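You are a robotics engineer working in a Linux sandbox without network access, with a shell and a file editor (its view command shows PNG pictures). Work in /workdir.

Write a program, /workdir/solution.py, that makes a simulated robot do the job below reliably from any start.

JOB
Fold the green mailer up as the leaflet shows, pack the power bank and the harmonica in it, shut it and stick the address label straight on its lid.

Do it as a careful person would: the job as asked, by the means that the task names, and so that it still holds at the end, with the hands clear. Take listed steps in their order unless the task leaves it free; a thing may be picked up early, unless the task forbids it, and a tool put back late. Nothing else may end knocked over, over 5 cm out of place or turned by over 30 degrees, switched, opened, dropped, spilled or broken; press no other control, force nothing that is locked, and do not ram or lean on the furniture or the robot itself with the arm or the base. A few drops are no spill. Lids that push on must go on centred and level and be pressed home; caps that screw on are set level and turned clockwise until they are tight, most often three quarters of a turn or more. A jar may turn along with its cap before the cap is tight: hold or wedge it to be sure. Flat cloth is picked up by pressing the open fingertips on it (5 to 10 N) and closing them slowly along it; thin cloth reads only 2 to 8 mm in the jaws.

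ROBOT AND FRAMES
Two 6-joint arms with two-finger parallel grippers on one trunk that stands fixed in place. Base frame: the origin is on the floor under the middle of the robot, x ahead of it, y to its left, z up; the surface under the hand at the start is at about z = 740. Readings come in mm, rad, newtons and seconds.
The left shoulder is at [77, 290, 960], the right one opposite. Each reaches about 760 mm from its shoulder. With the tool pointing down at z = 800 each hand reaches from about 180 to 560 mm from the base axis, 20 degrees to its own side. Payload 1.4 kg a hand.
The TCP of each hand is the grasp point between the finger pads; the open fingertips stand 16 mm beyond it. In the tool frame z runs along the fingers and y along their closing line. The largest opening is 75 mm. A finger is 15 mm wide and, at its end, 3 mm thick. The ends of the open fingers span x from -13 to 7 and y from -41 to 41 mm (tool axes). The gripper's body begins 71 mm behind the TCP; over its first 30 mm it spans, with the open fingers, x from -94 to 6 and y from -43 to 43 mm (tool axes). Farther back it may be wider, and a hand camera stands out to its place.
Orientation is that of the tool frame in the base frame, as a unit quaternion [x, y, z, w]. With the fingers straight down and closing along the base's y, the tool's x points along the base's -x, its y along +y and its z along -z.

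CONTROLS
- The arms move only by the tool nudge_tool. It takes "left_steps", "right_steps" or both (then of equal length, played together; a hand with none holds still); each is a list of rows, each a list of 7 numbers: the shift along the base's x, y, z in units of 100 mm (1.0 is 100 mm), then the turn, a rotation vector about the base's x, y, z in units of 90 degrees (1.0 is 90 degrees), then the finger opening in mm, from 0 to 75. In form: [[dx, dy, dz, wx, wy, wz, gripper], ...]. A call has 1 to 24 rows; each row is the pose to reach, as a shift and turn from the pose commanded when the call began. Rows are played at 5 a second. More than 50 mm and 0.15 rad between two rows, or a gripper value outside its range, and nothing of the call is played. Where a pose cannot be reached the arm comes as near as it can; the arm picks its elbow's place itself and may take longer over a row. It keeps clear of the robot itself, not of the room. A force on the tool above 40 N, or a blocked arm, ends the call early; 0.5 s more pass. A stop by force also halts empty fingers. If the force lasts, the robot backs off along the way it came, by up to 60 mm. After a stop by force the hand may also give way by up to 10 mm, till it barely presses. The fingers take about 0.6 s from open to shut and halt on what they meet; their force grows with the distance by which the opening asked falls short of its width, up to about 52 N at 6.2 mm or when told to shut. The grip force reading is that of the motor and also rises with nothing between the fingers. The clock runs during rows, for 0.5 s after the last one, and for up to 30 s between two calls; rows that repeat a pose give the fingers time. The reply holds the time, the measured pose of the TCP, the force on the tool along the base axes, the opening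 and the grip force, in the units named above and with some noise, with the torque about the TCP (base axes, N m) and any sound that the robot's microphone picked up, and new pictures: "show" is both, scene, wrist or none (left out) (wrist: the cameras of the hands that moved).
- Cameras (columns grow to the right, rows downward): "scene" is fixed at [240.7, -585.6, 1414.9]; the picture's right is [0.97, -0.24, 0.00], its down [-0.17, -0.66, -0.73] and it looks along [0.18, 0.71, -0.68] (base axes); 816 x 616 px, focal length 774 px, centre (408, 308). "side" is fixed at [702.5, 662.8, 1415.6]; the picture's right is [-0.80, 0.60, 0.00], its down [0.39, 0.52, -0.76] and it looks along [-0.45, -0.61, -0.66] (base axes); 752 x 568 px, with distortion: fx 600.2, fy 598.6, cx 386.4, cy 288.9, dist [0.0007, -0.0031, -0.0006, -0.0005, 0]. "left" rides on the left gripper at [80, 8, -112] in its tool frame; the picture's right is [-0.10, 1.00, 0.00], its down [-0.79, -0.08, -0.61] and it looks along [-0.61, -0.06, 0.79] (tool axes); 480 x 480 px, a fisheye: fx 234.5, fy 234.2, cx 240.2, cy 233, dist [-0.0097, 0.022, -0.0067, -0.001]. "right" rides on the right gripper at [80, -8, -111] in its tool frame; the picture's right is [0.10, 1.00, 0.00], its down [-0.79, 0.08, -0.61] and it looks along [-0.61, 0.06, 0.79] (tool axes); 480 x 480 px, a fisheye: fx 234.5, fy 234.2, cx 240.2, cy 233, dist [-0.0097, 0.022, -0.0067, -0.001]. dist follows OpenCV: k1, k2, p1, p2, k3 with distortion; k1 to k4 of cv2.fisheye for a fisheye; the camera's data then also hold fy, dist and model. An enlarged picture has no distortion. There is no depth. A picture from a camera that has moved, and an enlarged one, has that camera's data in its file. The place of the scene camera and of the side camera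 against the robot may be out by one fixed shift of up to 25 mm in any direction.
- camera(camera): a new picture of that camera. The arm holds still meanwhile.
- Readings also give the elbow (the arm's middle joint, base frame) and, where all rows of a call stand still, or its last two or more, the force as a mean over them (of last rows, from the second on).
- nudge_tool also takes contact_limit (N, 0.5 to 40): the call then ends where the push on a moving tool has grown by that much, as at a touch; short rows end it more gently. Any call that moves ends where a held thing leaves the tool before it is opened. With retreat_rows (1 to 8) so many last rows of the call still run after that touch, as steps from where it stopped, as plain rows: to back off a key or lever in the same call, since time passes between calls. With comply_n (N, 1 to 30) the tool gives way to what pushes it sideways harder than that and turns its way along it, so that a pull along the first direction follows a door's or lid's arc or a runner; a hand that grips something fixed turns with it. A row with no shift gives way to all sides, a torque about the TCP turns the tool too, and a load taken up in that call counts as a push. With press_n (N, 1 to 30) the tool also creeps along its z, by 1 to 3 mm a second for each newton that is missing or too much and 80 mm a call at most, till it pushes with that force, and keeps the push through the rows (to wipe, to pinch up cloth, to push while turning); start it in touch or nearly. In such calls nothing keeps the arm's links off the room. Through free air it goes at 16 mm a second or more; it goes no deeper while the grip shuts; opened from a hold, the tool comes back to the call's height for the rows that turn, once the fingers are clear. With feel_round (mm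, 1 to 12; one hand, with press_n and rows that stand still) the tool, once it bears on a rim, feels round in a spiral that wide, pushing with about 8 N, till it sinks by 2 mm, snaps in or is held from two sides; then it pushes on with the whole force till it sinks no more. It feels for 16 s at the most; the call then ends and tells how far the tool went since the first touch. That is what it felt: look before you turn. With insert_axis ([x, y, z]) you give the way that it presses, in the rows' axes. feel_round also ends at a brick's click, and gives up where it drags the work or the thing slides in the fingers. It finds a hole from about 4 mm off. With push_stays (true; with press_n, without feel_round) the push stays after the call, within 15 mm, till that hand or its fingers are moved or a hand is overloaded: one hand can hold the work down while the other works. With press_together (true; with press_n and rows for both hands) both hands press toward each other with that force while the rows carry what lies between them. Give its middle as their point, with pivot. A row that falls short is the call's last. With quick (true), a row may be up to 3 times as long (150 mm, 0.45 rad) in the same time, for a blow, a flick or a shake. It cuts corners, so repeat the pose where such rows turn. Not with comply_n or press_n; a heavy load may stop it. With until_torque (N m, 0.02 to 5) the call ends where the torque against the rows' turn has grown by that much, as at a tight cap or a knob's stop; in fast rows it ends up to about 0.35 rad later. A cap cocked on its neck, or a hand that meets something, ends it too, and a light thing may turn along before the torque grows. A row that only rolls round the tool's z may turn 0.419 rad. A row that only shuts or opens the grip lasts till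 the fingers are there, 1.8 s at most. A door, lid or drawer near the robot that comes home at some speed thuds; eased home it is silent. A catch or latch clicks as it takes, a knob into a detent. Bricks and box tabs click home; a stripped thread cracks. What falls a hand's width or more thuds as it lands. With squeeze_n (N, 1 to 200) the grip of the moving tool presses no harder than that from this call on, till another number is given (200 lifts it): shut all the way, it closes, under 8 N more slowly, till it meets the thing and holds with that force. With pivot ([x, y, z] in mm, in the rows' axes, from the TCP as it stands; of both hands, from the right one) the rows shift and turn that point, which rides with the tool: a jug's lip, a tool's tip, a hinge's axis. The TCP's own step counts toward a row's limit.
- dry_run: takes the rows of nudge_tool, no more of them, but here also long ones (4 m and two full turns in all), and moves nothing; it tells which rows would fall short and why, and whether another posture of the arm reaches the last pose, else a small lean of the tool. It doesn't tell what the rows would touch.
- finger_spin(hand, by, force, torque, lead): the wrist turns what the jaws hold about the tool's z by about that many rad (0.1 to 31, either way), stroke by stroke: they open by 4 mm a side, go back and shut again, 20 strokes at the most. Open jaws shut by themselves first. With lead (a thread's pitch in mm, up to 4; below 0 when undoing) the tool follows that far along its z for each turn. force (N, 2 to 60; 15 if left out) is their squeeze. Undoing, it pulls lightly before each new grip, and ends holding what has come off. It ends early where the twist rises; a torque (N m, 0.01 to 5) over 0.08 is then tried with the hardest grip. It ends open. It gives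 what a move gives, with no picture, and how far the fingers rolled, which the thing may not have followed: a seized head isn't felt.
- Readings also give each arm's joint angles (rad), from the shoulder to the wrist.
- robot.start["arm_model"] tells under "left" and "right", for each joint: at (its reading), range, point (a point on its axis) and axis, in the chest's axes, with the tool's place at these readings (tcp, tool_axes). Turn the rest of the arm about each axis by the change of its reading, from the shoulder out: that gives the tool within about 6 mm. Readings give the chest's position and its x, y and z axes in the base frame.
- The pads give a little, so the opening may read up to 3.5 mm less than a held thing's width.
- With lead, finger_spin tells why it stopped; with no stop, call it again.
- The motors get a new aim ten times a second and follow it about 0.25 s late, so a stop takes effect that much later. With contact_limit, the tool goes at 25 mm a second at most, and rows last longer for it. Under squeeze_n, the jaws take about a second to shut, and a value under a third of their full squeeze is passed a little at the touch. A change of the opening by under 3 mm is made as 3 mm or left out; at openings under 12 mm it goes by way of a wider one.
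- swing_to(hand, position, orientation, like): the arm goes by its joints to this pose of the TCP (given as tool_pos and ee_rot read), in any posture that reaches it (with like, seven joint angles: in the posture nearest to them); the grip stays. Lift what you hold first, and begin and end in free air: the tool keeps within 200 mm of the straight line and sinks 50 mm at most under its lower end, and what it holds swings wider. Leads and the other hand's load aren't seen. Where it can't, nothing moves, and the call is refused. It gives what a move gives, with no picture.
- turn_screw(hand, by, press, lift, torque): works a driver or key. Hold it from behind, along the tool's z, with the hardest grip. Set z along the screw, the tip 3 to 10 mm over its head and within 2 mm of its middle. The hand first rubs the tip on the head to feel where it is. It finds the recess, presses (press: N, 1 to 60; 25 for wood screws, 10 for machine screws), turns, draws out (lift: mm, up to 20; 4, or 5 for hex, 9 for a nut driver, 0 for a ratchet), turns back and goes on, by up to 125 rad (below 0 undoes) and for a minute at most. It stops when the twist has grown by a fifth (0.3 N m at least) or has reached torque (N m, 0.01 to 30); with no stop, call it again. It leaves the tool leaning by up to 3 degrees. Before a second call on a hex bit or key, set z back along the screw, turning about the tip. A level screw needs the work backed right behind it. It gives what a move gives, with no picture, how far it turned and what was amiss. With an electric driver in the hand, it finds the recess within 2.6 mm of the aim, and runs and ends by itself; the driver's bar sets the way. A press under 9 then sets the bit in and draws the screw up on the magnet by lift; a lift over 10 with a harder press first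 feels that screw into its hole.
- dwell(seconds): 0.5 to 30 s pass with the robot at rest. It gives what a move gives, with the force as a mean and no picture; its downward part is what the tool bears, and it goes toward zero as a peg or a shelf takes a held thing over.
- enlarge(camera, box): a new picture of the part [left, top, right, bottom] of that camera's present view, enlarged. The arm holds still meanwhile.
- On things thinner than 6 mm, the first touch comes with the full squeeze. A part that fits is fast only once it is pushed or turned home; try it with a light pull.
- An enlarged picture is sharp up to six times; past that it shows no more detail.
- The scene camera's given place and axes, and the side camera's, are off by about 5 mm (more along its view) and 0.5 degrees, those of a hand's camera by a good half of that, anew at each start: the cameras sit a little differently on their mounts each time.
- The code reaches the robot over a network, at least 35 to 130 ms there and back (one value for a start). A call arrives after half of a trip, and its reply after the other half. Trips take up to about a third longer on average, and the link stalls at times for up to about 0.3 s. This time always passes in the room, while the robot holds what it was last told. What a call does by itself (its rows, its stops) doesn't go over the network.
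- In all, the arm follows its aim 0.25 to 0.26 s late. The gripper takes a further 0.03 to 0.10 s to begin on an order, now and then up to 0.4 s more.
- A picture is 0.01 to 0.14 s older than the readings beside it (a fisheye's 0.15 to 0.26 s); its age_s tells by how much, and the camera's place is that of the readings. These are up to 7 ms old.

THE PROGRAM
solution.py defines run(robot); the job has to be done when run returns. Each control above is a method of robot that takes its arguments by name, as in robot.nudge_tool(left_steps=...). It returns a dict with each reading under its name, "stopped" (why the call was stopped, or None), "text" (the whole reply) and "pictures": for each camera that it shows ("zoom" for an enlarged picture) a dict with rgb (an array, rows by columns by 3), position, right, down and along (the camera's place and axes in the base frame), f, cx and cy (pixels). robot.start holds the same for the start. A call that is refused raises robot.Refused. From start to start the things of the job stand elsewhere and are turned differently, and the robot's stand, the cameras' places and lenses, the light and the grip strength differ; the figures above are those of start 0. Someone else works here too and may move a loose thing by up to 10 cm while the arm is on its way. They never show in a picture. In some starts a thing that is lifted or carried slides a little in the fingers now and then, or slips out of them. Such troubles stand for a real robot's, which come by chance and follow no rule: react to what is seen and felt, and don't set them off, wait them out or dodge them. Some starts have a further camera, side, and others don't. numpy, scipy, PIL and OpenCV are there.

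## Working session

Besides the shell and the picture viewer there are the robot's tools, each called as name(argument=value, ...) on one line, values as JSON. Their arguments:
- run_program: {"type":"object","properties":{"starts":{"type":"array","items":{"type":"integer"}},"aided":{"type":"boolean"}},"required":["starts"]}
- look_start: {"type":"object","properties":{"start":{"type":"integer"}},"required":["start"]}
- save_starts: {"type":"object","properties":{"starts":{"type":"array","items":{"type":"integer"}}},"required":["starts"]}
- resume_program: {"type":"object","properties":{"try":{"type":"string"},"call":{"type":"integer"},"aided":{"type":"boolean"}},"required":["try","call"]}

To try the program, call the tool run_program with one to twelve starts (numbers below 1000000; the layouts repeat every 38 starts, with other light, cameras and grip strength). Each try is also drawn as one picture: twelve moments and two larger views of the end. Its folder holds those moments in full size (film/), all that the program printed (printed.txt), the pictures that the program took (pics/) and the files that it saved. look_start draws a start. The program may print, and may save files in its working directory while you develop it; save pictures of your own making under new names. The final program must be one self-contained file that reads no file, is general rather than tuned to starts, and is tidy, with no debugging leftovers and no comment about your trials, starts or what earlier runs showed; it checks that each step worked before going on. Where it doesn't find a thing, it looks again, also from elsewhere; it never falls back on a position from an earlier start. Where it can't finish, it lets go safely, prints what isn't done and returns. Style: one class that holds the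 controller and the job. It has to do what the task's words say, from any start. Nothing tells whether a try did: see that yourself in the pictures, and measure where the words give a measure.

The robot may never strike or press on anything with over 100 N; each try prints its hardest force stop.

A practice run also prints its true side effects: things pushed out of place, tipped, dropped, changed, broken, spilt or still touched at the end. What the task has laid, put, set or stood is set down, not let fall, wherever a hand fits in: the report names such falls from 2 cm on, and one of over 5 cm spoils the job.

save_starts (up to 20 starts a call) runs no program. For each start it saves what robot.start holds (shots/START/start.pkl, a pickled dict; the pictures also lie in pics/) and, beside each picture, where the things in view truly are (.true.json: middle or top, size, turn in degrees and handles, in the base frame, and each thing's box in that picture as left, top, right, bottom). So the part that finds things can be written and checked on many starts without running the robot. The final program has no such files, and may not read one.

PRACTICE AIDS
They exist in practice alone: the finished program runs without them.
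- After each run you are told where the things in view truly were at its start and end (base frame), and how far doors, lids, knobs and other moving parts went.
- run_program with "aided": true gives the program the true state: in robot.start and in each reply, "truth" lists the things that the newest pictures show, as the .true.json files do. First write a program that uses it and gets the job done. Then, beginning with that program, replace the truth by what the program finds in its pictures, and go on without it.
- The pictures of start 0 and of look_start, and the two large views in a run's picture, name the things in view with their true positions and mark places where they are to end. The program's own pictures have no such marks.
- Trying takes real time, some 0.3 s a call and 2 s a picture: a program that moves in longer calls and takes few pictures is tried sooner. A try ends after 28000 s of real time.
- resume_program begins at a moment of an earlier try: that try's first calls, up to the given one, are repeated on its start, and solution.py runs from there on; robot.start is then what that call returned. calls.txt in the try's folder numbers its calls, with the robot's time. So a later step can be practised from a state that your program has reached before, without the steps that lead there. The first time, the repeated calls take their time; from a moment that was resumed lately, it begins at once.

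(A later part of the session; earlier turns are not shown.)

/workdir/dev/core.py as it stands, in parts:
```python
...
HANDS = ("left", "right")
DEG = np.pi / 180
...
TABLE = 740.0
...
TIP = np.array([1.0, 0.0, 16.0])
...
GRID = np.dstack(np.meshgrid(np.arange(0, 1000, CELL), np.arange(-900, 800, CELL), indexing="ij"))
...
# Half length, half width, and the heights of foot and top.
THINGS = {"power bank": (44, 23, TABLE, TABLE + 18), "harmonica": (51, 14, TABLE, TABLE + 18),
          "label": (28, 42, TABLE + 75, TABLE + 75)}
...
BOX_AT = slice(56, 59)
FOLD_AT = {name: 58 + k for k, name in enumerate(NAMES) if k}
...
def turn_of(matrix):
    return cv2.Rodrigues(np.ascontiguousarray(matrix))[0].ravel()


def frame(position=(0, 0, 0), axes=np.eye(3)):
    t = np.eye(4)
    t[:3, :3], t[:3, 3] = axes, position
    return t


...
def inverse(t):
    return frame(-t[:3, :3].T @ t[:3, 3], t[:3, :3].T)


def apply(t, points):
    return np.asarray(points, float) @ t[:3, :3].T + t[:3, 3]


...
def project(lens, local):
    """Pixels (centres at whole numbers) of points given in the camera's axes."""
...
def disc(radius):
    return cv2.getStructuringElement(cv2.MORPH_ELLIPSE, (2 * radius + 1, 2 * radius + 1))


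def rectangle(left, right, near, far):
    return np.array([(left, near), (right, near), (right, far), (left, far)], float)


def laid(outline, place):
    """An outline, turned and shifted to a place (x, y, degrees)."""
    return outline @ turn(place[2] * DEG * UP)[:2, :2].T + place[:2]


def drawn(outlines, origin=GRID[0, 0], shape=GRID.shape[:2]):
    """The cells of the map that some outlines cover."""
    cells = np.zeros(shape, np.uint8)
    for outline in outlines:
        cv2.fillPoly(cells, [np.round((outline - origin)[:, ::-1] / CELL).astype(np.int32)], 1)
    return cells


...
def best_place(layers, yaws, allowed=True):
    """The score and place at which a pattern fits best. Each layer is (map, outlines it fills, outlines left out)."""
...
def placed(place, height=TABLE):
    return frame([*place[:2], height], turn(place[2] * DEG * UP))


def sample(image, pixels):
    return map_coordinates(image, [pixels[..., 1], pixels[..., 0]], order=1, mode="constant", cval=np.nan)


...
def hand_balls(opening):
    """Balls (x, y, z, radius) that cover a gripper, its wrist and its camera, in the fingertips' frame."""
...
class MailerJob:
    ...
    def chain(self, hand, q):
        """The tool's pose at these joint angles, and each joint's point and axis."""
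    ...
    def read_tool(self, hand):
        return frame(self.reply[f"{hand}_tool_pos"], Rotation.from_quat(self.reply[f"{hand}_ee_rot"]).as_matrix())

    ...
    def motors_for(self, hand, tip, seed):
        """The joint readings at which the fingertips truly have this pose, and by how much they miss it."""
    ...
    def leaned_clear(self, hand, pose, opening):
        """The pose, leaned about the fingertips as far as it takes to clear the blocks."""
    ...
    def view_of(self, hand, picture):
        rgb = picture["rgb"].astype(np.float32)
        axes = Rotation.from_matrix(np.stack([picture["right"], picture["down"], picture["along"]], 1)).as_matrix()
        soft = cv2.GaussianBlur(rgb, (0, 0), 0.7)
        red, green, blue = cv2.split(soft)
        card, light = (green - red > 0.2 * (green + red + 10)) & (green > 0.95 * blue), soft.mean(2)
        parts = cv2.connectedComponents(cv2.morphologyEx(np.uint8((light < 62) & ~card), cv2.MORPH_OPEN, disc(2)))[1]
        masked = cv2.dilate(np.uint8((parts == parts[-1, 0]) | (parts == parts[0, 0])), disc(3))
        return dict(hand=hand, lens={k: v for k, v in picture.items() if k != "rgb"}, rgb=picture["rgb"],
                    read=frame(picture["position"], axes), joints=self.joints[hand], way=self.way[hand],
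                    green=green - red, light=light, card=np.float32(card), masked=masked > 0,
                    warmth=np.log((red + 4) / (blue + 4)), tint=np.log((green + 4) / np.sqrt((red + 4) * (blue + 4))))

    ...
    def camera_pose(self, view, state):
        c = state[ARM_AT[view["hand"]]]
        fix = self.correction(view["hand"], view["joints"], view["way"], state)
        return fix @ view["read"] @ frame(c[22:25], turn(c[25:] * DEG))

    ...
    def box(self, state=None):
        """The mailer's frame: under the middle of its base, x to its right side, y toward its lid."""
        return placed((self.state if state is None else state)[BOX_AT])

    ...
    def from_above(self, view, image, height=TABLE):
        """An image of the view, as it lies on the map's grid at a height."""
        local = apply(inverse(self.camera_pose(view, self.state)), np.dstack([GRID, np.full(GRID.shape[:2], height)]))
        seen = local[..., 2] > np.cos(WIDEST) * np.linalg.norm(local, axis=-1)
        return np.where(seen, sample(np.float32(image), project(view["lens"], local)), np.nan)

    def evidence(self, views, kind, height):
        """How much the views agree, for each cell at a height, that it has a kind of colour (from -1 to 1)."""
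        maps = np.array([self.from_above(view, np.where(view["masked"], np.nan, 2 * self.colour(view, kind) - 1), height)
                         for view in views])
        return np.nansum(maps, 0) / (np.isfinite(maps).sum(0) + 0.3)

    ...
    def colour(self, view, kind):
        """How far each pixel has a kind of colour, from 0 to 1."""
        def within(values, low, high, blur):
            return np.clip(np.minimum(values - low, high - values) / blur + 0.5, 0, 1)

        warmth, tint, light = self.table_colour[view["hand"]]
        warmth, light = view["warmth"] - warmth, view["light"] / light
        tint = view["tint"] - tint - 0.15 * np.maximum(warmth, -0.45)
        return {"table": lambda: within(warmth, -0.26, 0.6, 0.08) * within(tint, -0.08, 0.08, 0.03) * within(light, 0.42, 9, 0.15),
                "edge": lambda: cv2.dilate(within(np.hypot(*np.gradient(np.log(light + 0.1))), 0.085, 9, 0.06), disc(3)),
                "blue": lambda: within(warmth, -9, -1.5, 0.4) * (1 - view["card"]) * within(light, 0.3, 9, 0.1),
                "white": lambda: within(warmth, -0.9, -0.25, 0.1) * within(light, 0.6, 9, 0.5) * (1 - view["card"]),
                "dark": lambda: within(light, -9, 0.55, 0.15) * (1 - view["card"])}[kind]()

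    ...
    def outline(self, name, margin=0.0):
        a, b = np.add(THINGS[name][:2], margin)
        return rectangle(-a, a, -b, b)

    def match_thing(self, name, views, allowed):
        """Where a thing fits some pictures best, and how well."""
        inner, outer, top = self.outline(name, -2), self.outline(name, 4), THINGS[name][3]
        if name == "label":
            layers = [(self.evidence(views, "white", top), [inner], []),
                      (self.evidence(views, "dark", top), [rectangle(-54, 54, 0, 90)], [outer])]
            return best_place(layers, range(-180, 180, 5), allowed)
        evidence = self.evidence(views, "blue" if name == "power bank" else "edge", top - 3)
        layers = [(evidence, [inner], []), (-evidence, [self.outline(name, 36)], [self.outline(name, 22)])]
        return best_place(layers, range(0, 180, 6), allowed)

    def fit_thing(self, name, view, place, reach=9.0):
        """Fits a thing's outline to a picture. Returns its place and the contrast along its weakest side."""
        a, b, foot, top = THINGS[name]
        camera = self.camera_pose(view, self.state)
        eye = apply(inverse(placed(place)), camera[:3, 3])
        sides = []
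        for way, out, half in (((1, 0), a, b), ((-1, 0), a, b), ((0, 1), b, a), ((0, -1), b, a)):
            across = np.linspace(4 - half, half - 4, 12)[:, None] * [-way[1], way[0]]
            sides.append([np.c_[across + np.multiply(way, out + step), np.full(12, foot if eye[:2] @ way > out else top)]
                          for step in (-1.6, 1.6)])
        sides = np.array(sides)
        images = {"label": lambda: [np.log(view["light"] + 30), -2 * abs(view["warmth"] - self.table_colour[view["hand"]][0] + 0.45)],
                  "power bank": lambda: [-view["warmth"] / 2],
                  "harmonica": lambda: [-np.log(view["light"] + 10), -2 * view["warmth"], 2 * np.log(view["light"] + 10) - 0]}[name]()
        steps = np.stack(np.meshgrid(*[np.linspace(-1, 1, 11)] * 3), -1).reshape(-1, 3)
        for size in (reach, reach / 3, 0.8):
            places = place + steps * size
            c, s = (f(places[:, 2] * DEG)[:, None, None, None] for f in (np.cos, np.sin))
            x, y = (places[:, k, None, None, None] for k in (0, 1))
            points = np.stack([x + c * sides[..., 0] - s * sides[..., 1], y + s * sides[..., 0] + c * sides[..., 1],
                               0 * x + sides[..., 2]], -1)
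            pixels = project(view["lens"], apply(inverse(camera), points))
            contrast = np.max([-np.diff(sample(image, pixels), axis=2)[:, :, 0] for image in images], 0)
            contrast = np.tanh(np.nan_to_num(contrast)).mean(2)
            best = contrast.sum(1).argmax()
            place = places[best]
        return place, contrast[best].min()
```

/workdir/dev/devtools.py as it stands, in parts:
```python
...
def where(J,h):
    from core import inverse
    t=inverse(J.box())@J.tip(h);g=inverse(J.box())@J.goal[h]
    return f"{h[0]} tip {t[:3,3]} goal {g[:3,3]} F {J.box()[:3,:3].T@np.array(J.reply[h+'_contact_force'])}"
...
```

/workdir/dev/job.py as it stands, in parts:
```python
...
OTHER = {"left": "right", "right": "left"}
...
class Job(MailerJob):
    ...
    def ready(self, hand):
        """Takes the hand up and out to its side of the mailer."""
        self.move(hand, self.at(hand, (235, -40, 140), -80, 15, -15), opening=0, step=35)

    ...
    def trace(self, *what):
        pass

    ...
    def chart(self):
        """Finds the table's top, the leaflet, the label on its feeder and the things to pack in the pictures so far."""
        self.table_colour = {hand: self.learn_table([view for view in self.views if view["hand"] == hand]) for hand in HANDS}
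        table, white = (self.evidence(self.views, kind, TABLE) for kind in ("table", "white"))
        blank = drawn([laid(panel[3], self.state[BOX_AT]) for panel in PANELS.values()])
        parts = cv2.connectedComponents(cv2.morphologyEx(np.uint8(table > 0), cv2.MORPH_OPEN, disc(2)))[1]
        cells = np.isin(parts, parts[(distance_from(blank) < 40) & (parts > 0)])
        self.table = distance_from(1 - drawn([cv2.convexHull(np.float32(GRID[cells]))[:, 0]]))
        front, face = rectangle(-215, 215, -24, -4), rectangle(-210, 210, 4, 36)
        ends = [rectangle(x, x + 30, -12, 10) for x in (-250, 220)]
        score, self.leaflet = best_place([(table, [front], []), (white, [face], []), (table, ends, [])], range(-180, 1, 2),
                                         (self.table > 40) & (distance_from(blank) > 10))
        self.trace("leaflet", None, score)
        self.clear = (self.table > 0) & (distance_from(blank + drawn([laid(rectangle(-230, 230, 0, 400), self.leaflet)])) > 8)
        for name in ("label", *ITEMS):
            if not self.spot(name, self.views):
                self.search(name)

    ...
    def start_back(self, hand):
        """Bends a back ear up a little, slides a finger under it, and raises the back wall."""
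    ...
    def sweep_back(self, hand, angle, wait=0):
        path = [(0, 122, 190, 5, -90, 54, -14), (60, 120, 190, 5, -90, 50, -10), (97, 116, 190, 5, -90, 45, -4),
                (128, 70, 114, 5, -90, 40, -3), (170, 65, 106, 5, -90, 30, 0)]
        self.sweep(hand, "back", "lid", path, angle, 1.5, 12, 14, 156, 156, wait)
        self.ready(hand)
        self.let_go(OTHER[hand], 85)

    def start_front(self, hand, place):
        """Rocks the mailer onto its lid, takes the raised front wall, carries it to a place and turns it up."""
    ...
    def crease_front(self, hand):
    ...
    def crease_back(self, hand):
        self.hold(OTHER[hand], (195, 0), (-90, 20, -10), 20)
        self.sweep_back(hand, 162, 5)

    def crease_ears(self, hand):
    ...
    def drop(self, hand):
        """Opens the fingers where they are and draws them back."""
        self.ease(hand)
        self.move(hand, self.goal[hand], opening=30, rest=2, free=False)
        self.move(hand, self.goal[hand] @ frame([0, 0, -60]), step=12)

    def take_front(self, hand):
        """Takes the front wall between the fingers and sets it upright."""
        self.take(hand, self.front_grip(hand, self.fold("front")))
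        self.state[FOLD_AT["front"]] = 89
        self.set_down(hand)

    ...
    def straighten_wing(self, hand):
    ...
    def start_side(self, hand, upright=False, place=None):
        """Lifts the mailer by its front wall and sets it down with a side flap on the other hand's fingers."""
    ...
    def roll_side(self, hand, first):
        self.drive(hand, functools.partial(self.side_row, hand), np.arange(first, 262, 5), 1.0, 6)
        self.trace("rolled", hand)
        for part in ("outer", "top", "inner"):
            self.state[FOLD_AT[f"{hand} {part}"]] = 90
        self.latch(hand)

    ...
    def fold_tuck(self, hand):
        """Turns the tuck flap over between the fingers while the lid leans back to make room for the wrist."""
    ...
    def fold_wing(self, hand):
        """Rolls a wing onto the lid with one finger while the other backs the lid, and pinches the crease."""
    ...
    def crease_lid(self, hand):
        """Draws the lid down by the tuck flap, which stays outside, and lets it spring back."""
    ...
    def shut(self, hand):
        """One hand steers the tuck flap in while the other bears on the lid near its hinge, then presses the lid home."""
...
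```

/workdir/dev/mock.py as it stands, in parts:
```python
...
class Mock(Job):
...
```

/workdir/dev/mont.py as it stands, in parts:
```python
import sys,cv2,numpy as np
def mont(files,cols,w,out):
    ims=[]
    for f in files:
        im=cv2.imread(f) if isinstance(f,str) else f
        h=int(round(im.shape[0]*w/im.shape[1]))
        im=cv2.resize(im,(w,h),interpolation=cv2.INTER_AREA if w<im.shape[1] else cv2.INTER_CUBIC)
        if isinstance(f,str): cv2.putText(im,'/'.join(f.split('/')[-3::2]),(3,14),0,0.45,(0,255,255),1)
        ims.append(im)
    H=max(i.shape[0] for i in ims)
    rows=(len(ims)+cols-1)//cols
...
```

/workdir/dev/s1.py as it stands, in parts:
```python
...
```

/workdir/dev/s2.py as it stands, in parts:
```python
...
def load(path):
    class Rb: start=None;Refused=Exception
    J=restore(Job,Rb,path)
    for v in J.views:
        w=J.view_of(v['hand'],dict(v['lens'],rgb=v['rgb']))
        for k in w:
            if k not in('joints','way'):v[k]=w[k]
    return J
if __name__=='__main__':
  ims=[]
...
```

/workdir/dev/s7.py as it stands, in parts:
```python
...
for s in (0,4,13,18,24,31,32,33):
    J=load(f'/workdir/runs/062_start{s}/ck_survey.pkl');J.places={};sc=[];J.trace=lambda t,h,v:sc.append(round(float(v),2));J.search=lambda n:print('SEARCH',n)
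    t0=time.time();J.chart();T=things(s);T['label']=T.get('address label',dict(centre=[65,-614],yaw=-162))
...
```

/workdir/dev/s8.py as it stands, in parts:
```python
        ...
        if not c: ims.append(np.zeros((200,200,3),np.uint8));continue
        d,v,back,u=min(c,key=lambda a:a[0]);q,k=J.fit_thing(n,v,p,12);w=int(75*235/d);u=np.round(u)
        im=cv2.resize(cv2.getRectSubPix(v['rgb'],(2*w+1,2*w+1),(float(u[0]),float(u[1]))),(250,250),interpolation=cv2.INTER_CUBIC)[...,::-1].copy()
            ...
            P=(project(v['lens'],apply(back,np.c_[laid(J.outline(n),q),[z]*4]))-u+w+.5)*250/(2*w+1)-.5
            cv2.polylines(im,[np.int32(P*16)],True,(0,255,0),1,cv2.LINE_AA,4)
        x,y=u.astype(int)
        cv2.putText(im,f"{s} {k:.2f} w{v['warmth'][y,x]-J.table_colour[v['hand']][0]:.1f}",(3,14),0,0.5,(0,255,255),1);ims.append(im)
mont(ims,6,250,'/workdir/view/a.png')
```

View /workdir/view/a.png

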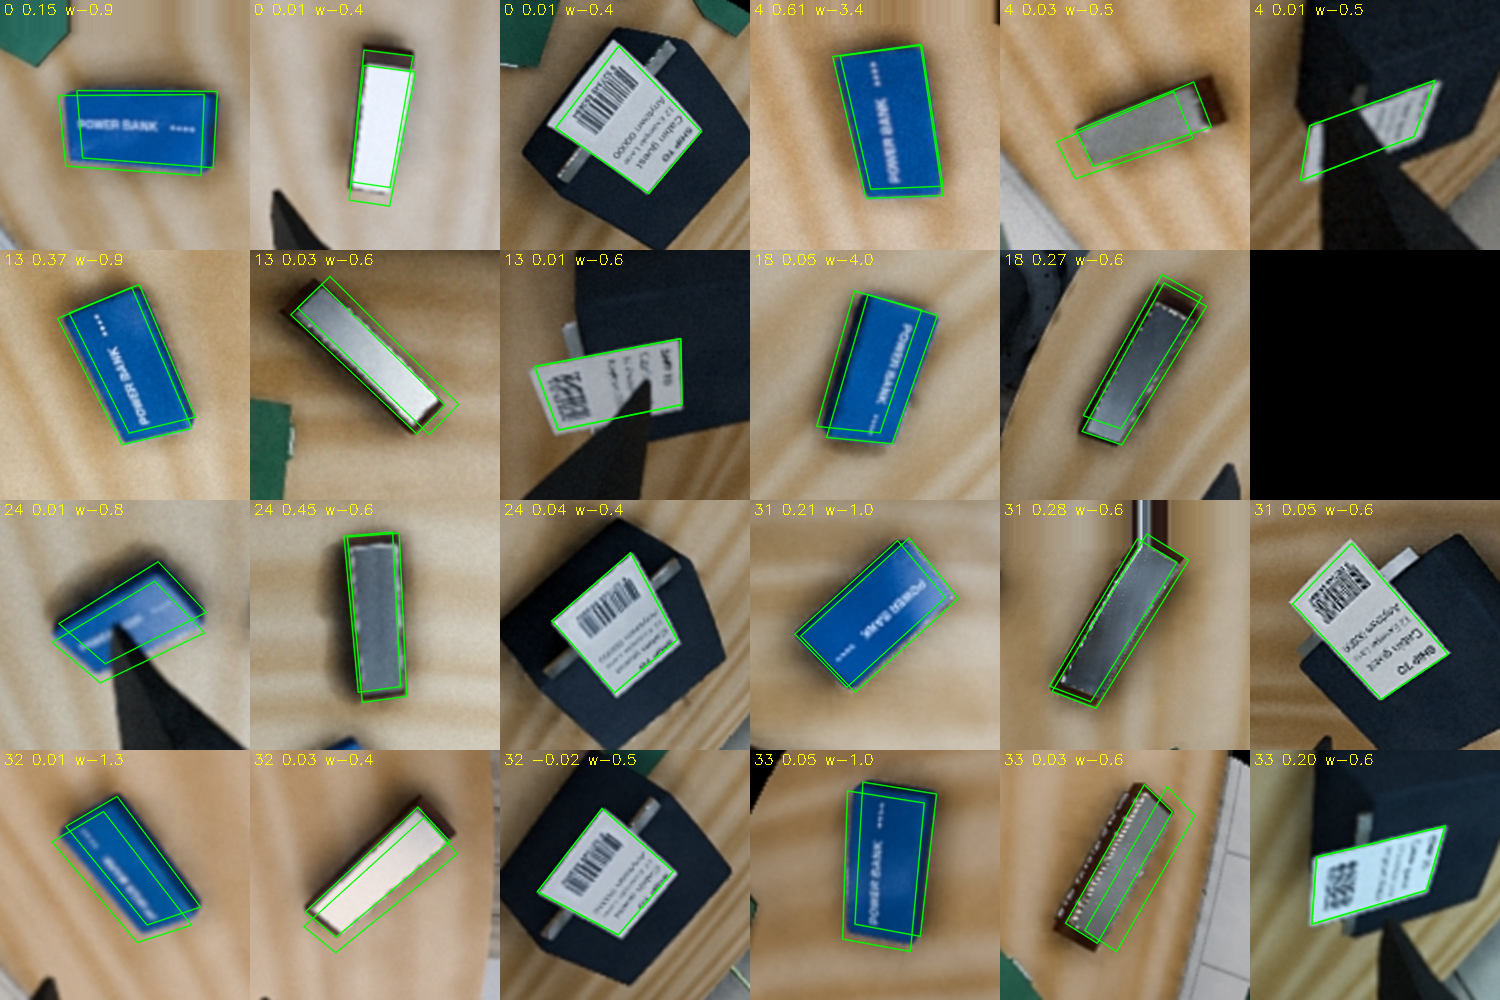

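```bash
cd /workdir/dev; python3 - <<'E'
s=open('core.py').read()
a=s.index('    def fit_thing(')
s=s[:a]+'''    def fit_thing(self, name, view, place):
        """Fits a thing's outline to a picture. Returns its place, or None if it is not there."""
        a, b, foot, top = THINGS[name]
        back, (warmth, _, light) = inverse(self.camera_pose(view, self.state)), self.table_colour[view["hand"]]
        pale, light = warmth - view["warmth"], np.log(view["light"] / light + 0.1)
        image = {"power bank": np.clip(pale, 0, 1.2), "harmonica": 2 * np.clip(pale, -0.1, 0.6) + 2 * np.clip(light, 0.2, 1),
                 "label": np.clip(light, -0.9, 0) + 2 * np.clip(pale, 0, 0.45)}[name]
        ways = np.repeat([(1, 0), (-1, 0), (0, 1), (0, -1)], 2, 0)
        across = abs(ways[:, ::-1]) * [a - 5, b - 5] * np.tile([-1, 1], 4)[:, None]
        middles = ways * [a, b] + across / 2
        slopes = np.c_[ways, (middles[:, 0] * ways[:, 1] - middles[:, 1] * ways[:, 0]) * DEG]
        for reach in (12, 7, 5):
            offsets = np.arange(-reach - 1.5, reach + 1.6, 0.5)
            flat = (ways * [a, b])[:, None, None] + across[:, None, None] * np.linspace(0, 1, 8)[:, None, None] + ways[:, None, None] * offsets[:, None]
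            facing = ((apply(inverse(back @ placed(place)), np.zeros(3))[:2] - middles) * ways).sum(1) > 0
            heights = np.where(facing & (name == "power bank"), foot, top)[:, None, None, None] + 0 * flat[..., :1]
            profile = sample(image, project(view["lens"], apply(back @ placed(place, 0), np.concatenate([flat, heights], -1)))).mean(1)
            drops = np.nan_to_num(profile[:, :-6] - profile[:, 6:])
            weights = np.maximum(drops - 0.8 * drops.max(1, keepdims=True), 1e-9)
            found = weights @ offsets[3:-3] / weights.sum(1)
            step = np.linalg.lstsq(slopes, found, rcond=None)[0]
            place = np.r_[laid(step[:2], place), place[2] + step[2]]
        self.trace(name, None, drops.max(1).min(), found - slopes @ step)
        return place if np.sort(drops.max(1))[1] > 0.15 and abs(found - slopes @ step).max() < 4.5 else None
'''
s=s.replace('''within(warmth, -9, -1.5, 0.4) * (1 - view["card"]) * within(light, 0.3, 9, 0.1)''','''within(warmth, -9, -0.85, 0.3) * (1 - view["card"]) * within(light, 0.4, 9, 0.1)''')
s=s.replace('''        parts = cv2.connectedComponents(cv2.morphologyEx(np.uint8((light < 62) & ~card), cv2.MORPH_OPEN, disc(2)))[1]''','''        parts = cv2.connectedComponents(cv2.morphologyEx(np.uint8((soft.max(2) < 70) & ~card), cv2.MORPH_OPEN, disc(2)))[1]''')
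s=s.replace('''        maps = np.array([self.from_above(view, np.where(view["masked"], np.nan, 2 * self.colour(view, kind) - 1), height)
                         for view in views])
        return np.nansum(maps, 0) / (np.isfinite(maps).sum(0) + 0.3)''','''        total, weight = 0, 0.1
        for view in views:
            votes = self.from_above(view, np.where(view["masked"], np.nan, 2 * self.colour(view, kind) - 1), height)
            eye = self.camera_pose(view, self.state)[:3, 3]
            steep = np.isfinite(votes) / (1 + ((GRID - eye[:2]) ** 2).sum(2) / (eye[2] - height) ** 2)
            total, weight = total + steep * np.nan_to_num(votes), weight + steep
        return total / weight''')
open('core.py','w').write(s)
s=open('job.py').read()
s=s.replace("self.clear = (self.table > 0) &","self.clear = (self.table > 12) &")
open('job.py','w').write(s)
s=open('s8.py').read()
s=s.replace("q,k=J.fit_thing(n,v,p,12);","tr=[];J.trace=lambda *a:tr.extend(a[2:]);q=J.fit_thing(n,v,p);k=tr[0];bad=q is None;q=p if bad else q;").replace("(0,255,0),1","(0,0,255) if bad else (0,255,0),1").replace(" w{v['warmth'][y,x]-J.table_colour[v['hand']][0]:.1f}"," {tr[1][:4].mean():.1f} {tr[1][4:].mean():.1f} {abs(tr[1]).max():.1f}")
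open('s8.py','w').write(s)
s=open('s7.py').read()
s=s[:s.index('        o=[]')].replace("lambda t,h,v:","lambda t,h,v,*a:")+"        print('   ',n[:3],e(p),end='')\n    print()\n"
open('s7.py','w').write(s)
E
python3 s7.py; python3 s8.py
```

```text
0 [0.5, 0.88, 0.84, 0.51] [612.0 196.0 -82.0] 4
    lab [ 1.0  0.0 -3.0]    pow [-1.0  4.0 -7.0]    har [  290.0 -1058.0   -89.0]
4 [0.12, 0.71, 0.8, 0.44] [736.0 -36.0 -78.0] 4
    lab [ 2.0 -7.0 -1.0]    pow [-7.0  4.0  1.0]    har [ 158.0 -260.0  -74.0]
13 [0.65, 0.82, 0.88, 0.63] [584.0  60.0 -74.0] 4
    lab [-6.0 -7.0 -2.0]    pow [-6.0  3.0 -3.0]    har [  -5.0 -949.0  -40.0]
SEARCH label
18 [0.37, 0.28, 0.71, 0.57] [ 572.0 -300.0 -128.0] 4
    pow [7.0 1.0 5.0]    har [  7.0 -24.0  -5.0]
24 [0.35, 0.83, 0.7, 0.61] [640.0 276.0 -90.0] 4
    lab [  5.0 -10.0   0.0]    pow [1.0 5.0 6.0]    har [ 9.0 -9.0  5.0]
31 [0.47, 0.75, 0.62, 0.66] [612.0 128.0 -86.0] 4
    lab [-2.0 -9.0  5.0]    pow [-7.0  5.0  3.0]    har [ 219.0 -135.0   43.0]
32 [0.3, 0.42, 0.56, 0.53] [700.0 360.0 -82.0] 4
    lab [ -5.0 -10.0  -2.0]    pow [-1.0  3.0  1.0]    har [ 118.0 -980.0  -27.0]
33 [0.39, 0.51, 0.67, 0.58] [632.0 212.0 -90.0] 4
    lab [ 4.0 -6.0  4.0]    pow [-4.0  6.0  3.0]    har [ -15.0 -438.0  -35.0]
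```

View /workdir/view/a.png

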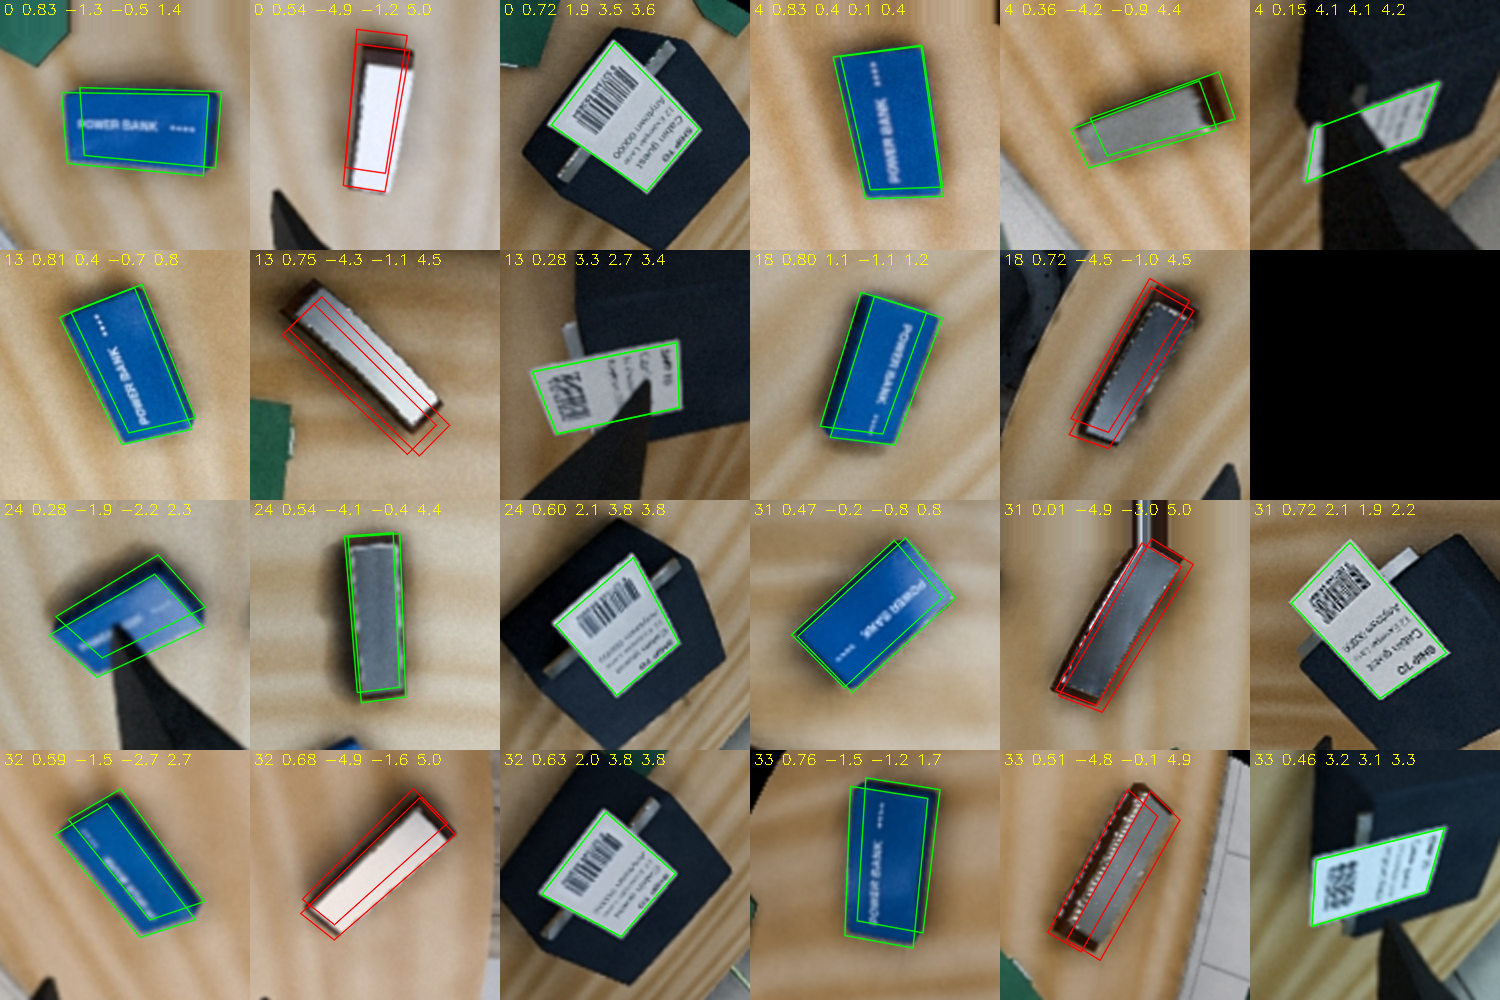

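```bash
cd /workdir/dev; python3 - <<'E'
s=open('core.py').read()
s=s.replace('"harmonica": (51, 14, TABLE','"harmonica": (46, 13, TABLE')
s=s.replace('''"label": np.clip(light, -0.9, 0) + 2 * np.clip(pale, 0, 0.45)}''','''"label": np.clip(np.exp(light), 0, 1.5) + 2 * np.clip(pale, 0, 0.4)}''')
a=s.index('        evidence = self.evidence(views, "blue" if');b=s.index('    def fit_thing')
s=s[:a]+'''        evidence = self.evidence(views, "blue" if name == "power bank" else "steel", top)
        ends = [laid(rectangle(-8, 8, -14, 14), (side * (THINGS[name][0] + 22), 0, 0)) for side in (-1, 1)]
        layers = [(evidence, [inner], []), (-evidence, [self.outline(name, 28)], [self.outline(name, 12)]), (-evidence, ends, [])]
        if name == "harmonica":
            layers.append((self.evidence(views, "edge", top), [self.outline(name, 3)], [self.outline(name, -5)]))
        return best_place(layers, range(0, 180, 6), allowed)

'''+s[b:]
s=s.replace('''                "blue": lambda''','''                "steel": lambda: within(warmth, -1.0, -0.32, 0.1) * (1 - view["card"]),
                "blue": lambda''')
open('core.py','w').write(s)
s=open('job.py').read()
s=s.replace("ends = [rectangle(x, x + 30, -12, 10) for x in (-250, 220)]","ends = [rectangle(x, x + 24, -12, 8) for x in (-249, 225)]")
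open('job.py','w').write(s)
E
python3 s7.py; python3 s8.py >/dev/null
python3 - <<'E'
from s2 import *
J=load(f'/workdir/runs/062_start4/ck_survey.pkl');J.places={};J.search=lambda n:0;J.chart()
ims=[]
for k in('table','white'):
    t=J.evidence(J.views,k,TABLE);im=cv2.cvtColor((t.clip(-1,1)*127+127).astype(np.uint8),8)
    im[(J.table>0)&(J.table<6)]=(0,0,255);im[drawn([laid(rectangle(-215,215,0,1),J.leaflet)])>0]=(0,255,0);ims.append(im[::-1,::-1].copy())
mont(ims,2,600,'/workdir/view/a.png')
E
```

```text
0 [0.51, 0.88, 0.86, 0.76] [612.0 196.0 -82.0] 5
    lab [ 1.0  0.0 -3.0]    pow [-5.0  4.0 -1.0]    har [-6.0  2.0  1.0]
4 [0.14, 0.71, 0.8, 0.45] [736.0 -32.0 -78.0] 5
    lab [ 2.0 -7.0 -1.0]    pow [-11.0   4.0   7.0]    har [-18.0   4.0  -2.0]
13 [0.65, 0.82, 0.9, 0.81] [584.0  60.0 -74.0] 5
    lab [-6.0 -7.0 -2.0]    pow [-10.0  -1.0  -3.0]    har [-13.0  -1.0   2.0]
SEARCH label
18 [0.39, 0.28, 0.71, 0.88] [ 576.0 -296.0 -128.0] 5
    pow [7.0 1.0 5.0]    har [7.0 0.0 1.0]
24 [0.35, 0.83, 0.73, 0.52] [640.0 276.0 -90.0] 4
    lab [  5.0 -10.0   0.0]    pow [-3.0  1.0  6.0]    har [-3.0  3.0  5.0]
31 [0.51, 0.75, 0.63, 0.82] [612.0 124.0 -84.0] 5
    lab [-2.0 -9.0  5.0]    pow [-7.0  5.0  3.0]    har [-5.0  1.0  1.0]
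32 [0.3, 0.42, 0.58, 0.79] [700.0 356.0 -82.0] 5
    lab [ -5.0 -10.0  -2.0]    pow [-5.0 -1.0  1.0]    har [-2.0  0.0  3.0]
33 [0.39, 0.51, 0.68, 0.55] [632.0 212.0 -90.0] 5
    lab [ 4.0 -6.0  4.0]    pow [-4.0  2.0  9.0]    har [-3.0  6.0 -5.0]
```

View /workdir/view/a.png

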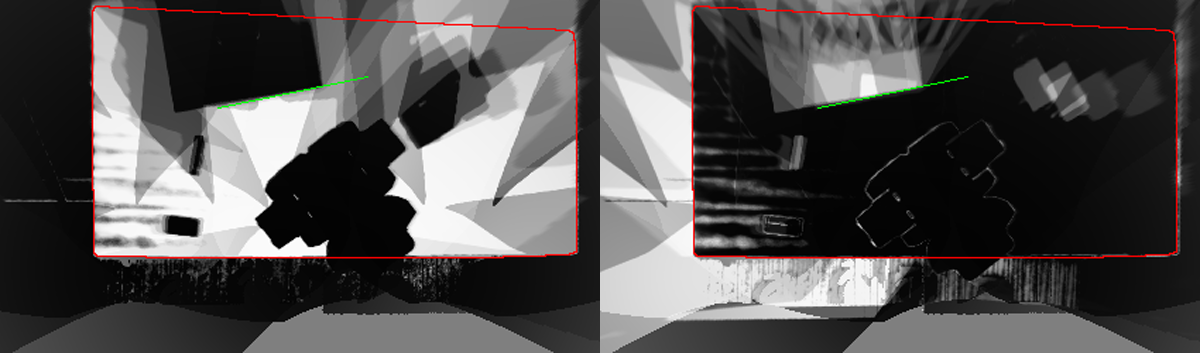

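```bash
cd /workdir/dev; python3 - <<'E'
s=open('core.py').read()
a=s.index('        parts = cv2.connectedComponents(cv2.morphologyEx(np.uint8((soft.max');b=s.index('        return dict(hand=hand, lens=')
s=s[:a]+'''        read, balls = frame(picture["position"], axes), hand_balls(round(self.grip[hand]))
        balls = balls[balls[:, 0] < 10]
        local, masked = apply(inverse(read) @ self.read_tool(hand) @ frame(TIP), balls[:, :3]), np.zeros(card.shape, np.uint8)
        for pixel, size in zip(project(picture, local), (balls[:, 3] + 6) / np.linalg.norm(local, axis=1) * picture["f"]):
            cv2.circle(masked, (int(pixel[0]), int(pixel[1])), int(size), 1, -1)
'''+s[b:].replace('read=frame(picture["position"], axes), joints','read=read, joints')
open('core.py','w').write(s)
s=open('job.py').read()
s=s.replace("[(table, [front], []), (white, [face], []), (table, ends, [])]","[(table, [front], []), ((white - table) / 2, [face], []), (table, ends, [])]")
open('job.py','w').write(s)
s=open('s2.py').read()
s=s.replace("        w=J.view_of(","        J.read_tool=lambda h:J.chain(h,v['joints'])[0];J.grip[v['hand']]=v.get('grip',75)\n        w=J.view_of(").replace("    return J\n","    del J.read_tool\n    return J\n")
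open('s2.py','w').write(s)
E
python3 s7.py; python3 - <<'E'
from s2 import *
ims=[]
for s in(4,32):
  J=load(f'/workdir/runs/062_start{s}/ck_survey.pkl')
  for v in J.views[2::4]:
    im=v['rgb'][...,::-1].copy();im[cv2.morphologyEx(np.uint8(v['masked']),cv2.MORPH_GRADIENT,disc(1))>0]=(0,0,255);ims.append(im)
mont(ims,4,330,'/workdir/view/a.png')
E
```

```text
0 [0.86, 0.86, 0.85, 0.78] [612.0 196.0 -82.0] 5
    lab [1.0 0.0 2.0]    pow [-5.0  4.0 -1.0]    har [-6.0  2.0  1.0]
4 [0.8, 0.74, 0.84, 0.6] [716.0  84.0 -80.0] 4
    lab [  6.0 -11.0   9.0]    pow [-11.0   4.0   7.0]    har [-10.0   4.0  -2.0]
13 [0.88, 0.88, 0.9, 0.88] [584.0  60.0 -74.0] 5
    lab [-6.0 -7.0 -2.0]    pow [-10.0  -1.0  -3.0]    har [-13.0  -1.0   2.0]
SEARCH label
18 [0.81, 0.16, 0.82, 0.89] [ 568.0 -304.0 -128.0] 5
    pow [7.0 1.0 5.0]    har [ 3.0 -4.0  1.0]
24 [0.8, 0.82, 0.78, 0.52] [640.0 276.0 -90.0] 5
    lab [ 1.0 -6.0  0.0]    pow [-3.0  1.0  6.0]    har [-3.0  3.0  5.0]
31 [0.87, 0.85, 0.63, 0.83] [612.0 120.0 -84.0] 5
    lab [ 2.0 -5.0  0.0]    pow [-7.0  5.0  3.0]    har [-5.0  1.0  1.0]
32 [0.78, 0.76, 0.87, 0.83] [700.0 356.0 -80.0] 5
    lab [-5.0 -6.0 -2.0]    pow [-5.0 -1.0  1.0]    har [-2.0  0.0  3.0]
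33 [0.79, 0.81, 0.76, 0.65] [632.0 216.0 -92.0] 4
    lab [ 4.0 -6.0  4.0]    pow [-4.0  2.0  9.0]    har [-3.0  6.0 -5.0]
```

View /workdir/view/a.png

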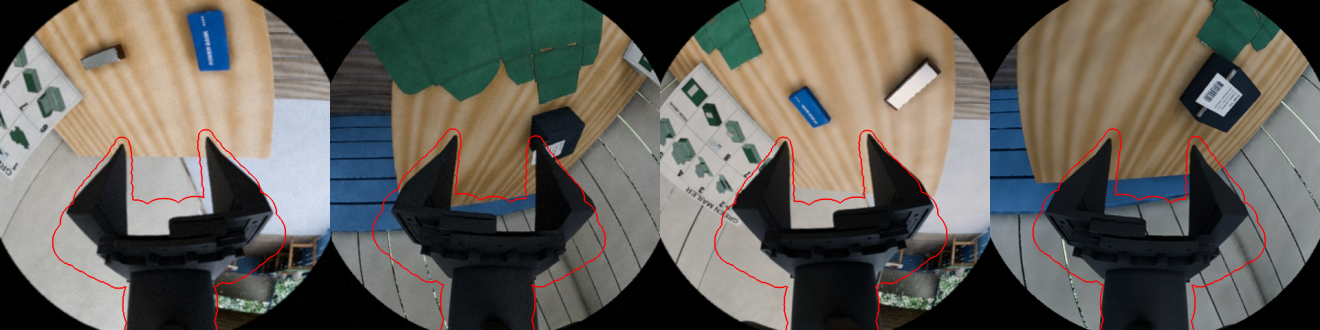

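```bash
cd /workdir/dev
cat > p1.py <<'E'
from mock import *
import job,sys
class Q(Mock):
    def __init__(s,*a):
        Mock.__init__(s,*a);s.reply=dict(s.reply,text='',left_opening=3,right_opening=3)
        class R:
            def dwell(s,**k):pass
        s.robot=R();s.w={};s.balls=[];s.clicks=2;s.every=3
    def follow(s,h):pass
    def play(s,tracks,free=True,rest=1,**o):
        s.clicks=2
        tag=[f.function for f in inspect.stack(0)[1:9] if f.filename.endswith('job.py')][-1]
        def rec(k,v):
            if v<s.w.get(k,(1e9,))[0]:s.w[k]=(v,tag+h[0])
        for h,tr in tracks.items():
            for pose,op,push in tr[::-1][::s.every][::-1]:
                b=hand_balls(round(op)).copy();b[:,:3]=apply(inverse(s.box())@pose,b[:,:3]);s.balls.append(b)
                try:p2=s.leaned_clear(h,pose,op)
                except Unfinished:p2=pose;rec('lean',-30)
                rec('lean',-np.linalg.norm(turn_of(p2[:3,:3]@pose[:3,:3].T))/DEG)
                q,miss=s.motors_for(h,p2,s.joints[h]);s.joints[h]=q;s.goal[h]=pose;s.grip[h]=op
                lim=s.model[h]['range'];rec('miss',-miss)
        return True
def F(J,**k):
    for n,v in k.items():
        for m in([n] if n in FOLD_AT else ['left '+n.replace('_',' '),'right '+n.replace('_',' ')]):J.state[FOLD_AT[m]]=v
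def st1(J):
    J.start_back('left');J.sweep_back('left',95)
    try:
        J.drop=lambda h:0;J.start_front('right',J.state[BOX_AT].copy()+[45,0,0])
    finally:del J.drop
def st2(J):
    F(J,back=48,front=58);J.most.update(back=92,front=110)
    J.crease_front('right');J.crease_back('right')
    for h in HANDS:J.take_front(h);J.crease_ears(OTHER[h]);J.drop(h);J.ready(h)
def side(J,h):
    F(J,back=88,front=89,front_ear=90,back_ear=90);J.most.update(back=160)
    J.take_front(OTHER[h]);J.straighten_wing(h);J.roll_side(h,J.start_side(h,h=='left'));J.drop(OTHER[h])
def st3(J):side(J,'left')
def st4(J):
    for p in('outer','top','inner'):J.state[FOLD_AT['left '+p]]=90
    side(J,'right')
def st5(J):
    F(J,back=90,front=90,front_ear=90,back_ear=90,outer=90,top=90,inner=90)
    for h in('left','right'):J.take_front(OTHER[h]);J.fold_wing(h);J.ready(h);(h=='right' and J.fold_tuck(h));J.ready(h);J.drop(OTHER[h]);J.ready(OTHER[h])
    J.crease_lid('right');J.shut('right')
ST=[st1,st2,st3,st4,st5]
def test(k,x,y,yaw):
    J=Q(x,y,yaw);ST[k](J);return J
if __name__=='__main__':
  for k in map(int,sys.argv[1:]):
    x=325 if k==0 else 380
    print('stage',k+1)
    for y in(-200,-100,0,100,180):
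        o=[]
        for yaw in(-125,-110,-100,-90,-80,-70):
            w=test(k,x,y,yaw).w;o.append(f"{-w['miss'][0]:3.0f}/{-w['lean'][0]:2.0f} {w['miss'][1][-7:] if w['miss'][0]<-4 else '':7}")
        print(f'{y:4}',*o,flush=True)
E
(time python3 p1.py 0 1 > /tmp/a.txt) 2>&1 | grep real & python3 p1.py 2 3 4 > /tmp/b.txt; wait; cat /tmp/a.txt /tmp/b.txt
```

```text
real	0m40.453s
stage 1
-200  52/13 p_backl  30/ 6 _frontl  21/ 3 _frontl  11/ 0 _frontl   1/ 0           0/ 0        
-100  34/13 p_backl   7/ 6 p_backl   0/ 3           0/ 0           0/ 0           0/ 0        
   0  25/13 p_backl   6/ 6 p_backl   0/ 3           0/ 0           0/ 0           0/ 0        
 100  18/13 p_backl  10/ 6 p_backl   3/ 3           1/ 0           3/ 0           4/ 0 _frontr
 180  26/13 p_backl  12/ 6 t_backl   9/ 3 _frontr   9/ 0 _frontr  10/ 0 _frontr  11/ 0 _frontr
stage 2
-200  50/30 e_earsl  18/30 e_earsl   2/21           5/17 e_backr  19/13 e_backr  18/ 9 e_backr
-100  41/30 e_earsl  15/30 e_earsl   0/21           0/17           9/13 e_backr  16/ 9 e_backr
   0  22/30 e_earsl  10/30 e_earsl   0/21           0/17           7/13 e_backr  19/ 9 e_backr
 100  20/30 e_earsr  12/30 e_earsr   4/21 e_earsr   0/17           4/13          24/ 9 e_backr
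 180  23/30 e_earsr  18/30 _frontr   8/21 e_earsl   3/17           9/13 e_backr  29/ 9 e_backr
stage 3
-200  39/ 0 n_wingl  26/ 0 n_wingl  11/ 0 n_wingl   0/ 0           0/ 8           1/21        
-100  18/ 0 n_wingl   6/ 0 n_wingl   1/ 0           0/ 0           0/ 8           0/21        
   0  13/ 0 n_wingl   6/ 0 n_wingl   2/ 0           0/ 0           0/ 8           0/21        
 100  16/ 0 n_wingl   9/ 0 n_wingl   5/ 0 n_wingl   1/ 0           0/ 8           0/21        
 180  20/ 0 n_wingl  14/ 0 n_wingl  10/ 0 n_wingl   6/ 0 n_wingl   3/ 8           0/21        
stage 4
-200   0/30           0/21           4/ 0 n_wingr   8/ 0 n_wingr  11/ 0 n_wingr  15/ 0 n_wingr
-100   0/30           0/21           0/ 0           1/ 0           5/ 0 n_wingr   9/ 0 n_wingr
   0   6/30 t_sider   0/21           0/ 0           0/ 0           2/ 0           6/ 0 n_wingr
 100   2/30           0/21           0/ 0           0/ 0           1/ 0           6/ 0 n_wingr
 180   7/30 dropl     0/21           0/ 0           0/ 0           6/ 0 n_wingr  17/ 0 n_wingr
stage 5
-200  34/10 d_wingl  23/ 1 shutl    17/ 0 shutl     6/ 0 d_wingr  10/ 0 d_wingr  13/ 1 d_wingr
-100  22/10 d_wingl   7/ 1 shutl     0/ 0           0/ 0           3/ 0           7/ 1 d_wingr
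   0  10/10 d_wingl   2/ 1           0/ 0           0/ 0           0/ 0           2/ 1        
 100  13/10 d_wingl   7/ 1 d_wingl   3/ 0           0/ 0           0/ 0           1/ 1        
 180  18/10 d_wingl  12/ 1 d_wingl   8/ 0 d_wingl   5/ 0 d_wingl   2/ 0           6/ 1 d_wingr
```

```bash
cd /workdir/dev; cat > p2.py <<'E'
from p1 import *
for k in map(int,sys.argv[1:]):
    print('stage',k+1)
    for y in(-150,0,130):
        o=[]
        for x in((290,310,330,370,410,450) if k==0 else(340,360,380,400,430,460)):
            w=test(k,x,y,-90).w;o.append(f"{x}:{-w['miss'][0]:3.0f}/{-w['lean'][0]:2.0f} {w['miss'][1][-7:] if w['miss'][0]<-4 else w['lean'][1][-7:] if w['lean'][0]<-4 else '':7}")
        print(f'{y:4}',*o,flush=True)
E
python3 p2.py 0 1 > /tmp/a.txt & python3 p2.py 2 3 4 > /tmp/b.txt; wait; cat /tmp/a.txt /tmp/b.txt
python3 - <<'E'
from p1 import *
ims=[]
for k in range(5):
    J=test(k,420,0,-90);B=np.vstack(J.balls);low=B[:,2]-B[:,3];im=np.full((200,220,3),255,np.uint8)
    for lim,c in((160,(230,230,230)),(80,(120,200,255)),(22,(0,0,255))):
        for b in B[low<lim]:cv2.circle(im,(int(110+b[0]/4),int(110-b[1]/4)),int(b[3]/4),c,-1)
    im=cv2.resize(im,None,fx=2,fy=2,interpolation=0)
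    for p in PANELS.values():cv2.polylines(im,[np.int32(p[3]*[.5,-.5]+220)],True,(0,120,0))
    for t in range(-400,401,100):cv2.line(im,(220+t//2,0),(220+t//2,8),0);cv2.line(im,(0,220+t//2),(8,220+t//2),0)
    ims.append(im);print(k,[(np.round((B[low<l,:2]-B[low<l,3:]).min(0)),np.round((B[low<l,:2]+B[low<l,3:]).max(0))) for l in(22,80)])
from mont import mont
mont(ims,3,440,'/workdir/view/a.png')
E
```

```text
stage 1
-150 290:  0/20 _frontr 310:  0/ 7 _frontr 330:  1/ 0         370: 11/ 0 _frontl 410: 22/ 0 _frontl 450: 31/ 0 _frontl
   0 290:  0/20 _frontr 310:  0/ 7 _frontr 330:  0/ 0         370:  0/ 0         410:  3/ 0         450:  9/ 0 _frontl
 130 290:  1/20 _frontr 310:  2/ 7 _frontr 330:  4/ 0 _frontr 370:  8/ 0 _frontr 410: 13/ 0 _frontr 450: 26/ 0 _frontr
stage 2
-150 340:  3/30 _frontr 360:  3/30 _frontr 380:  2/17 _frontr 400: 14/10 e_backr 430: 10/ 2 e_backr 460: 20/ 0 e_backr
   0 340:  0/30 _frontr 360:  0/30 _frontr 380:  0/17 _frontr 400:  0/10 _frontr 430:  1/ 2         460: 10/ 0 e_backr
 130 340:  2/30 _frontr 360:  0/30 _frontr 380:  0/17 _frontr 400:  1/10 _frontr 430:  4/ 2         460: 15/ 0 e_earsl
stage 3
-150 340:  0/24 t_sidel 360:  0/12 t_sidel 380:  0/ 0         400:  0/ 0         430:  5/ 0 n_wingl 460: 11/ 0 n_wingl
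   0 340:  0/24 t_sidel 360:  0/12 t_sidel 380:  0/ 0         400:  0/ 0         430:  0/ 0         460:  3/ 0        
 130 340:  3/24 t_sidel 360:  3/12 t_sidel 380:  3/ 0         400:  3/ 0         430:  4/ 0 n_wingl 460:  6/ 0 n_wingl
stage 4
-150 340:  4/ 0 n_wingr 360:  4/ 0 n_wingr 380:  4/ 0 n_wingr 400:  4/ 0 n_wingr 430:  5/ 0 n_wingr 460:  7/ 0 n_wingr
   0 340:  0/ 0         360:  0/ 0         380:  0/ 0         400:  0/ 0         430:  0/ 0         460:  3/ 0        
 130 340:  0/ 0         360:  0/ 0         380:  0/ 0         400:  0/ 0         430:  0/ 0         460:  7/ 0 n_wingr
stage 5
-150 340:  7/ 0 d_tuckr 360:  6/ 0 d_tuckr 380:  4/ 0         400:  2/ 0         430: 10/ 0 shutl   460: 19/ 0 shutl  
   0 340:  0/ 0         360:  0/ 0         380:  0/ 0         400:  0/ 0         430:  0/ 0         460:  0/ 0        
 130 340:  2/ 0         360:  2/ 0         380:  1/ 0         400:  1/ 0         430:  1/ 0         460:  2/ 0        
0 [(array([-270.0,   -8.0]), array([ 27.0, 222.0])), (array([-351.0, -157.0]), array([ 72.0, 270.0]))]
1 [(array([-208.0,  -90.0]), array([205.0, 102.0])), (array([-282.0, -218.0]), array([282.0, 185.0]))]
2 [(array([-264.0,  -31.0]), array([-75.0,   0.0])), (array([-355.0, -185.0]), array([87.0, 68.0]))]
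3 [(array([ 75.0, -31.0]), array([264.0,   0.0])), (array([ -87.0, -146.0]), array([355.0,  68.0]))]Traceback (most recent call last):
  File "<stdin>", line 10, in <module>
    return umr_minimum(a, axis, None, out, keepdims, initial, where)
ValueError: zero-size array to reduction operation minimum which has no identity
```

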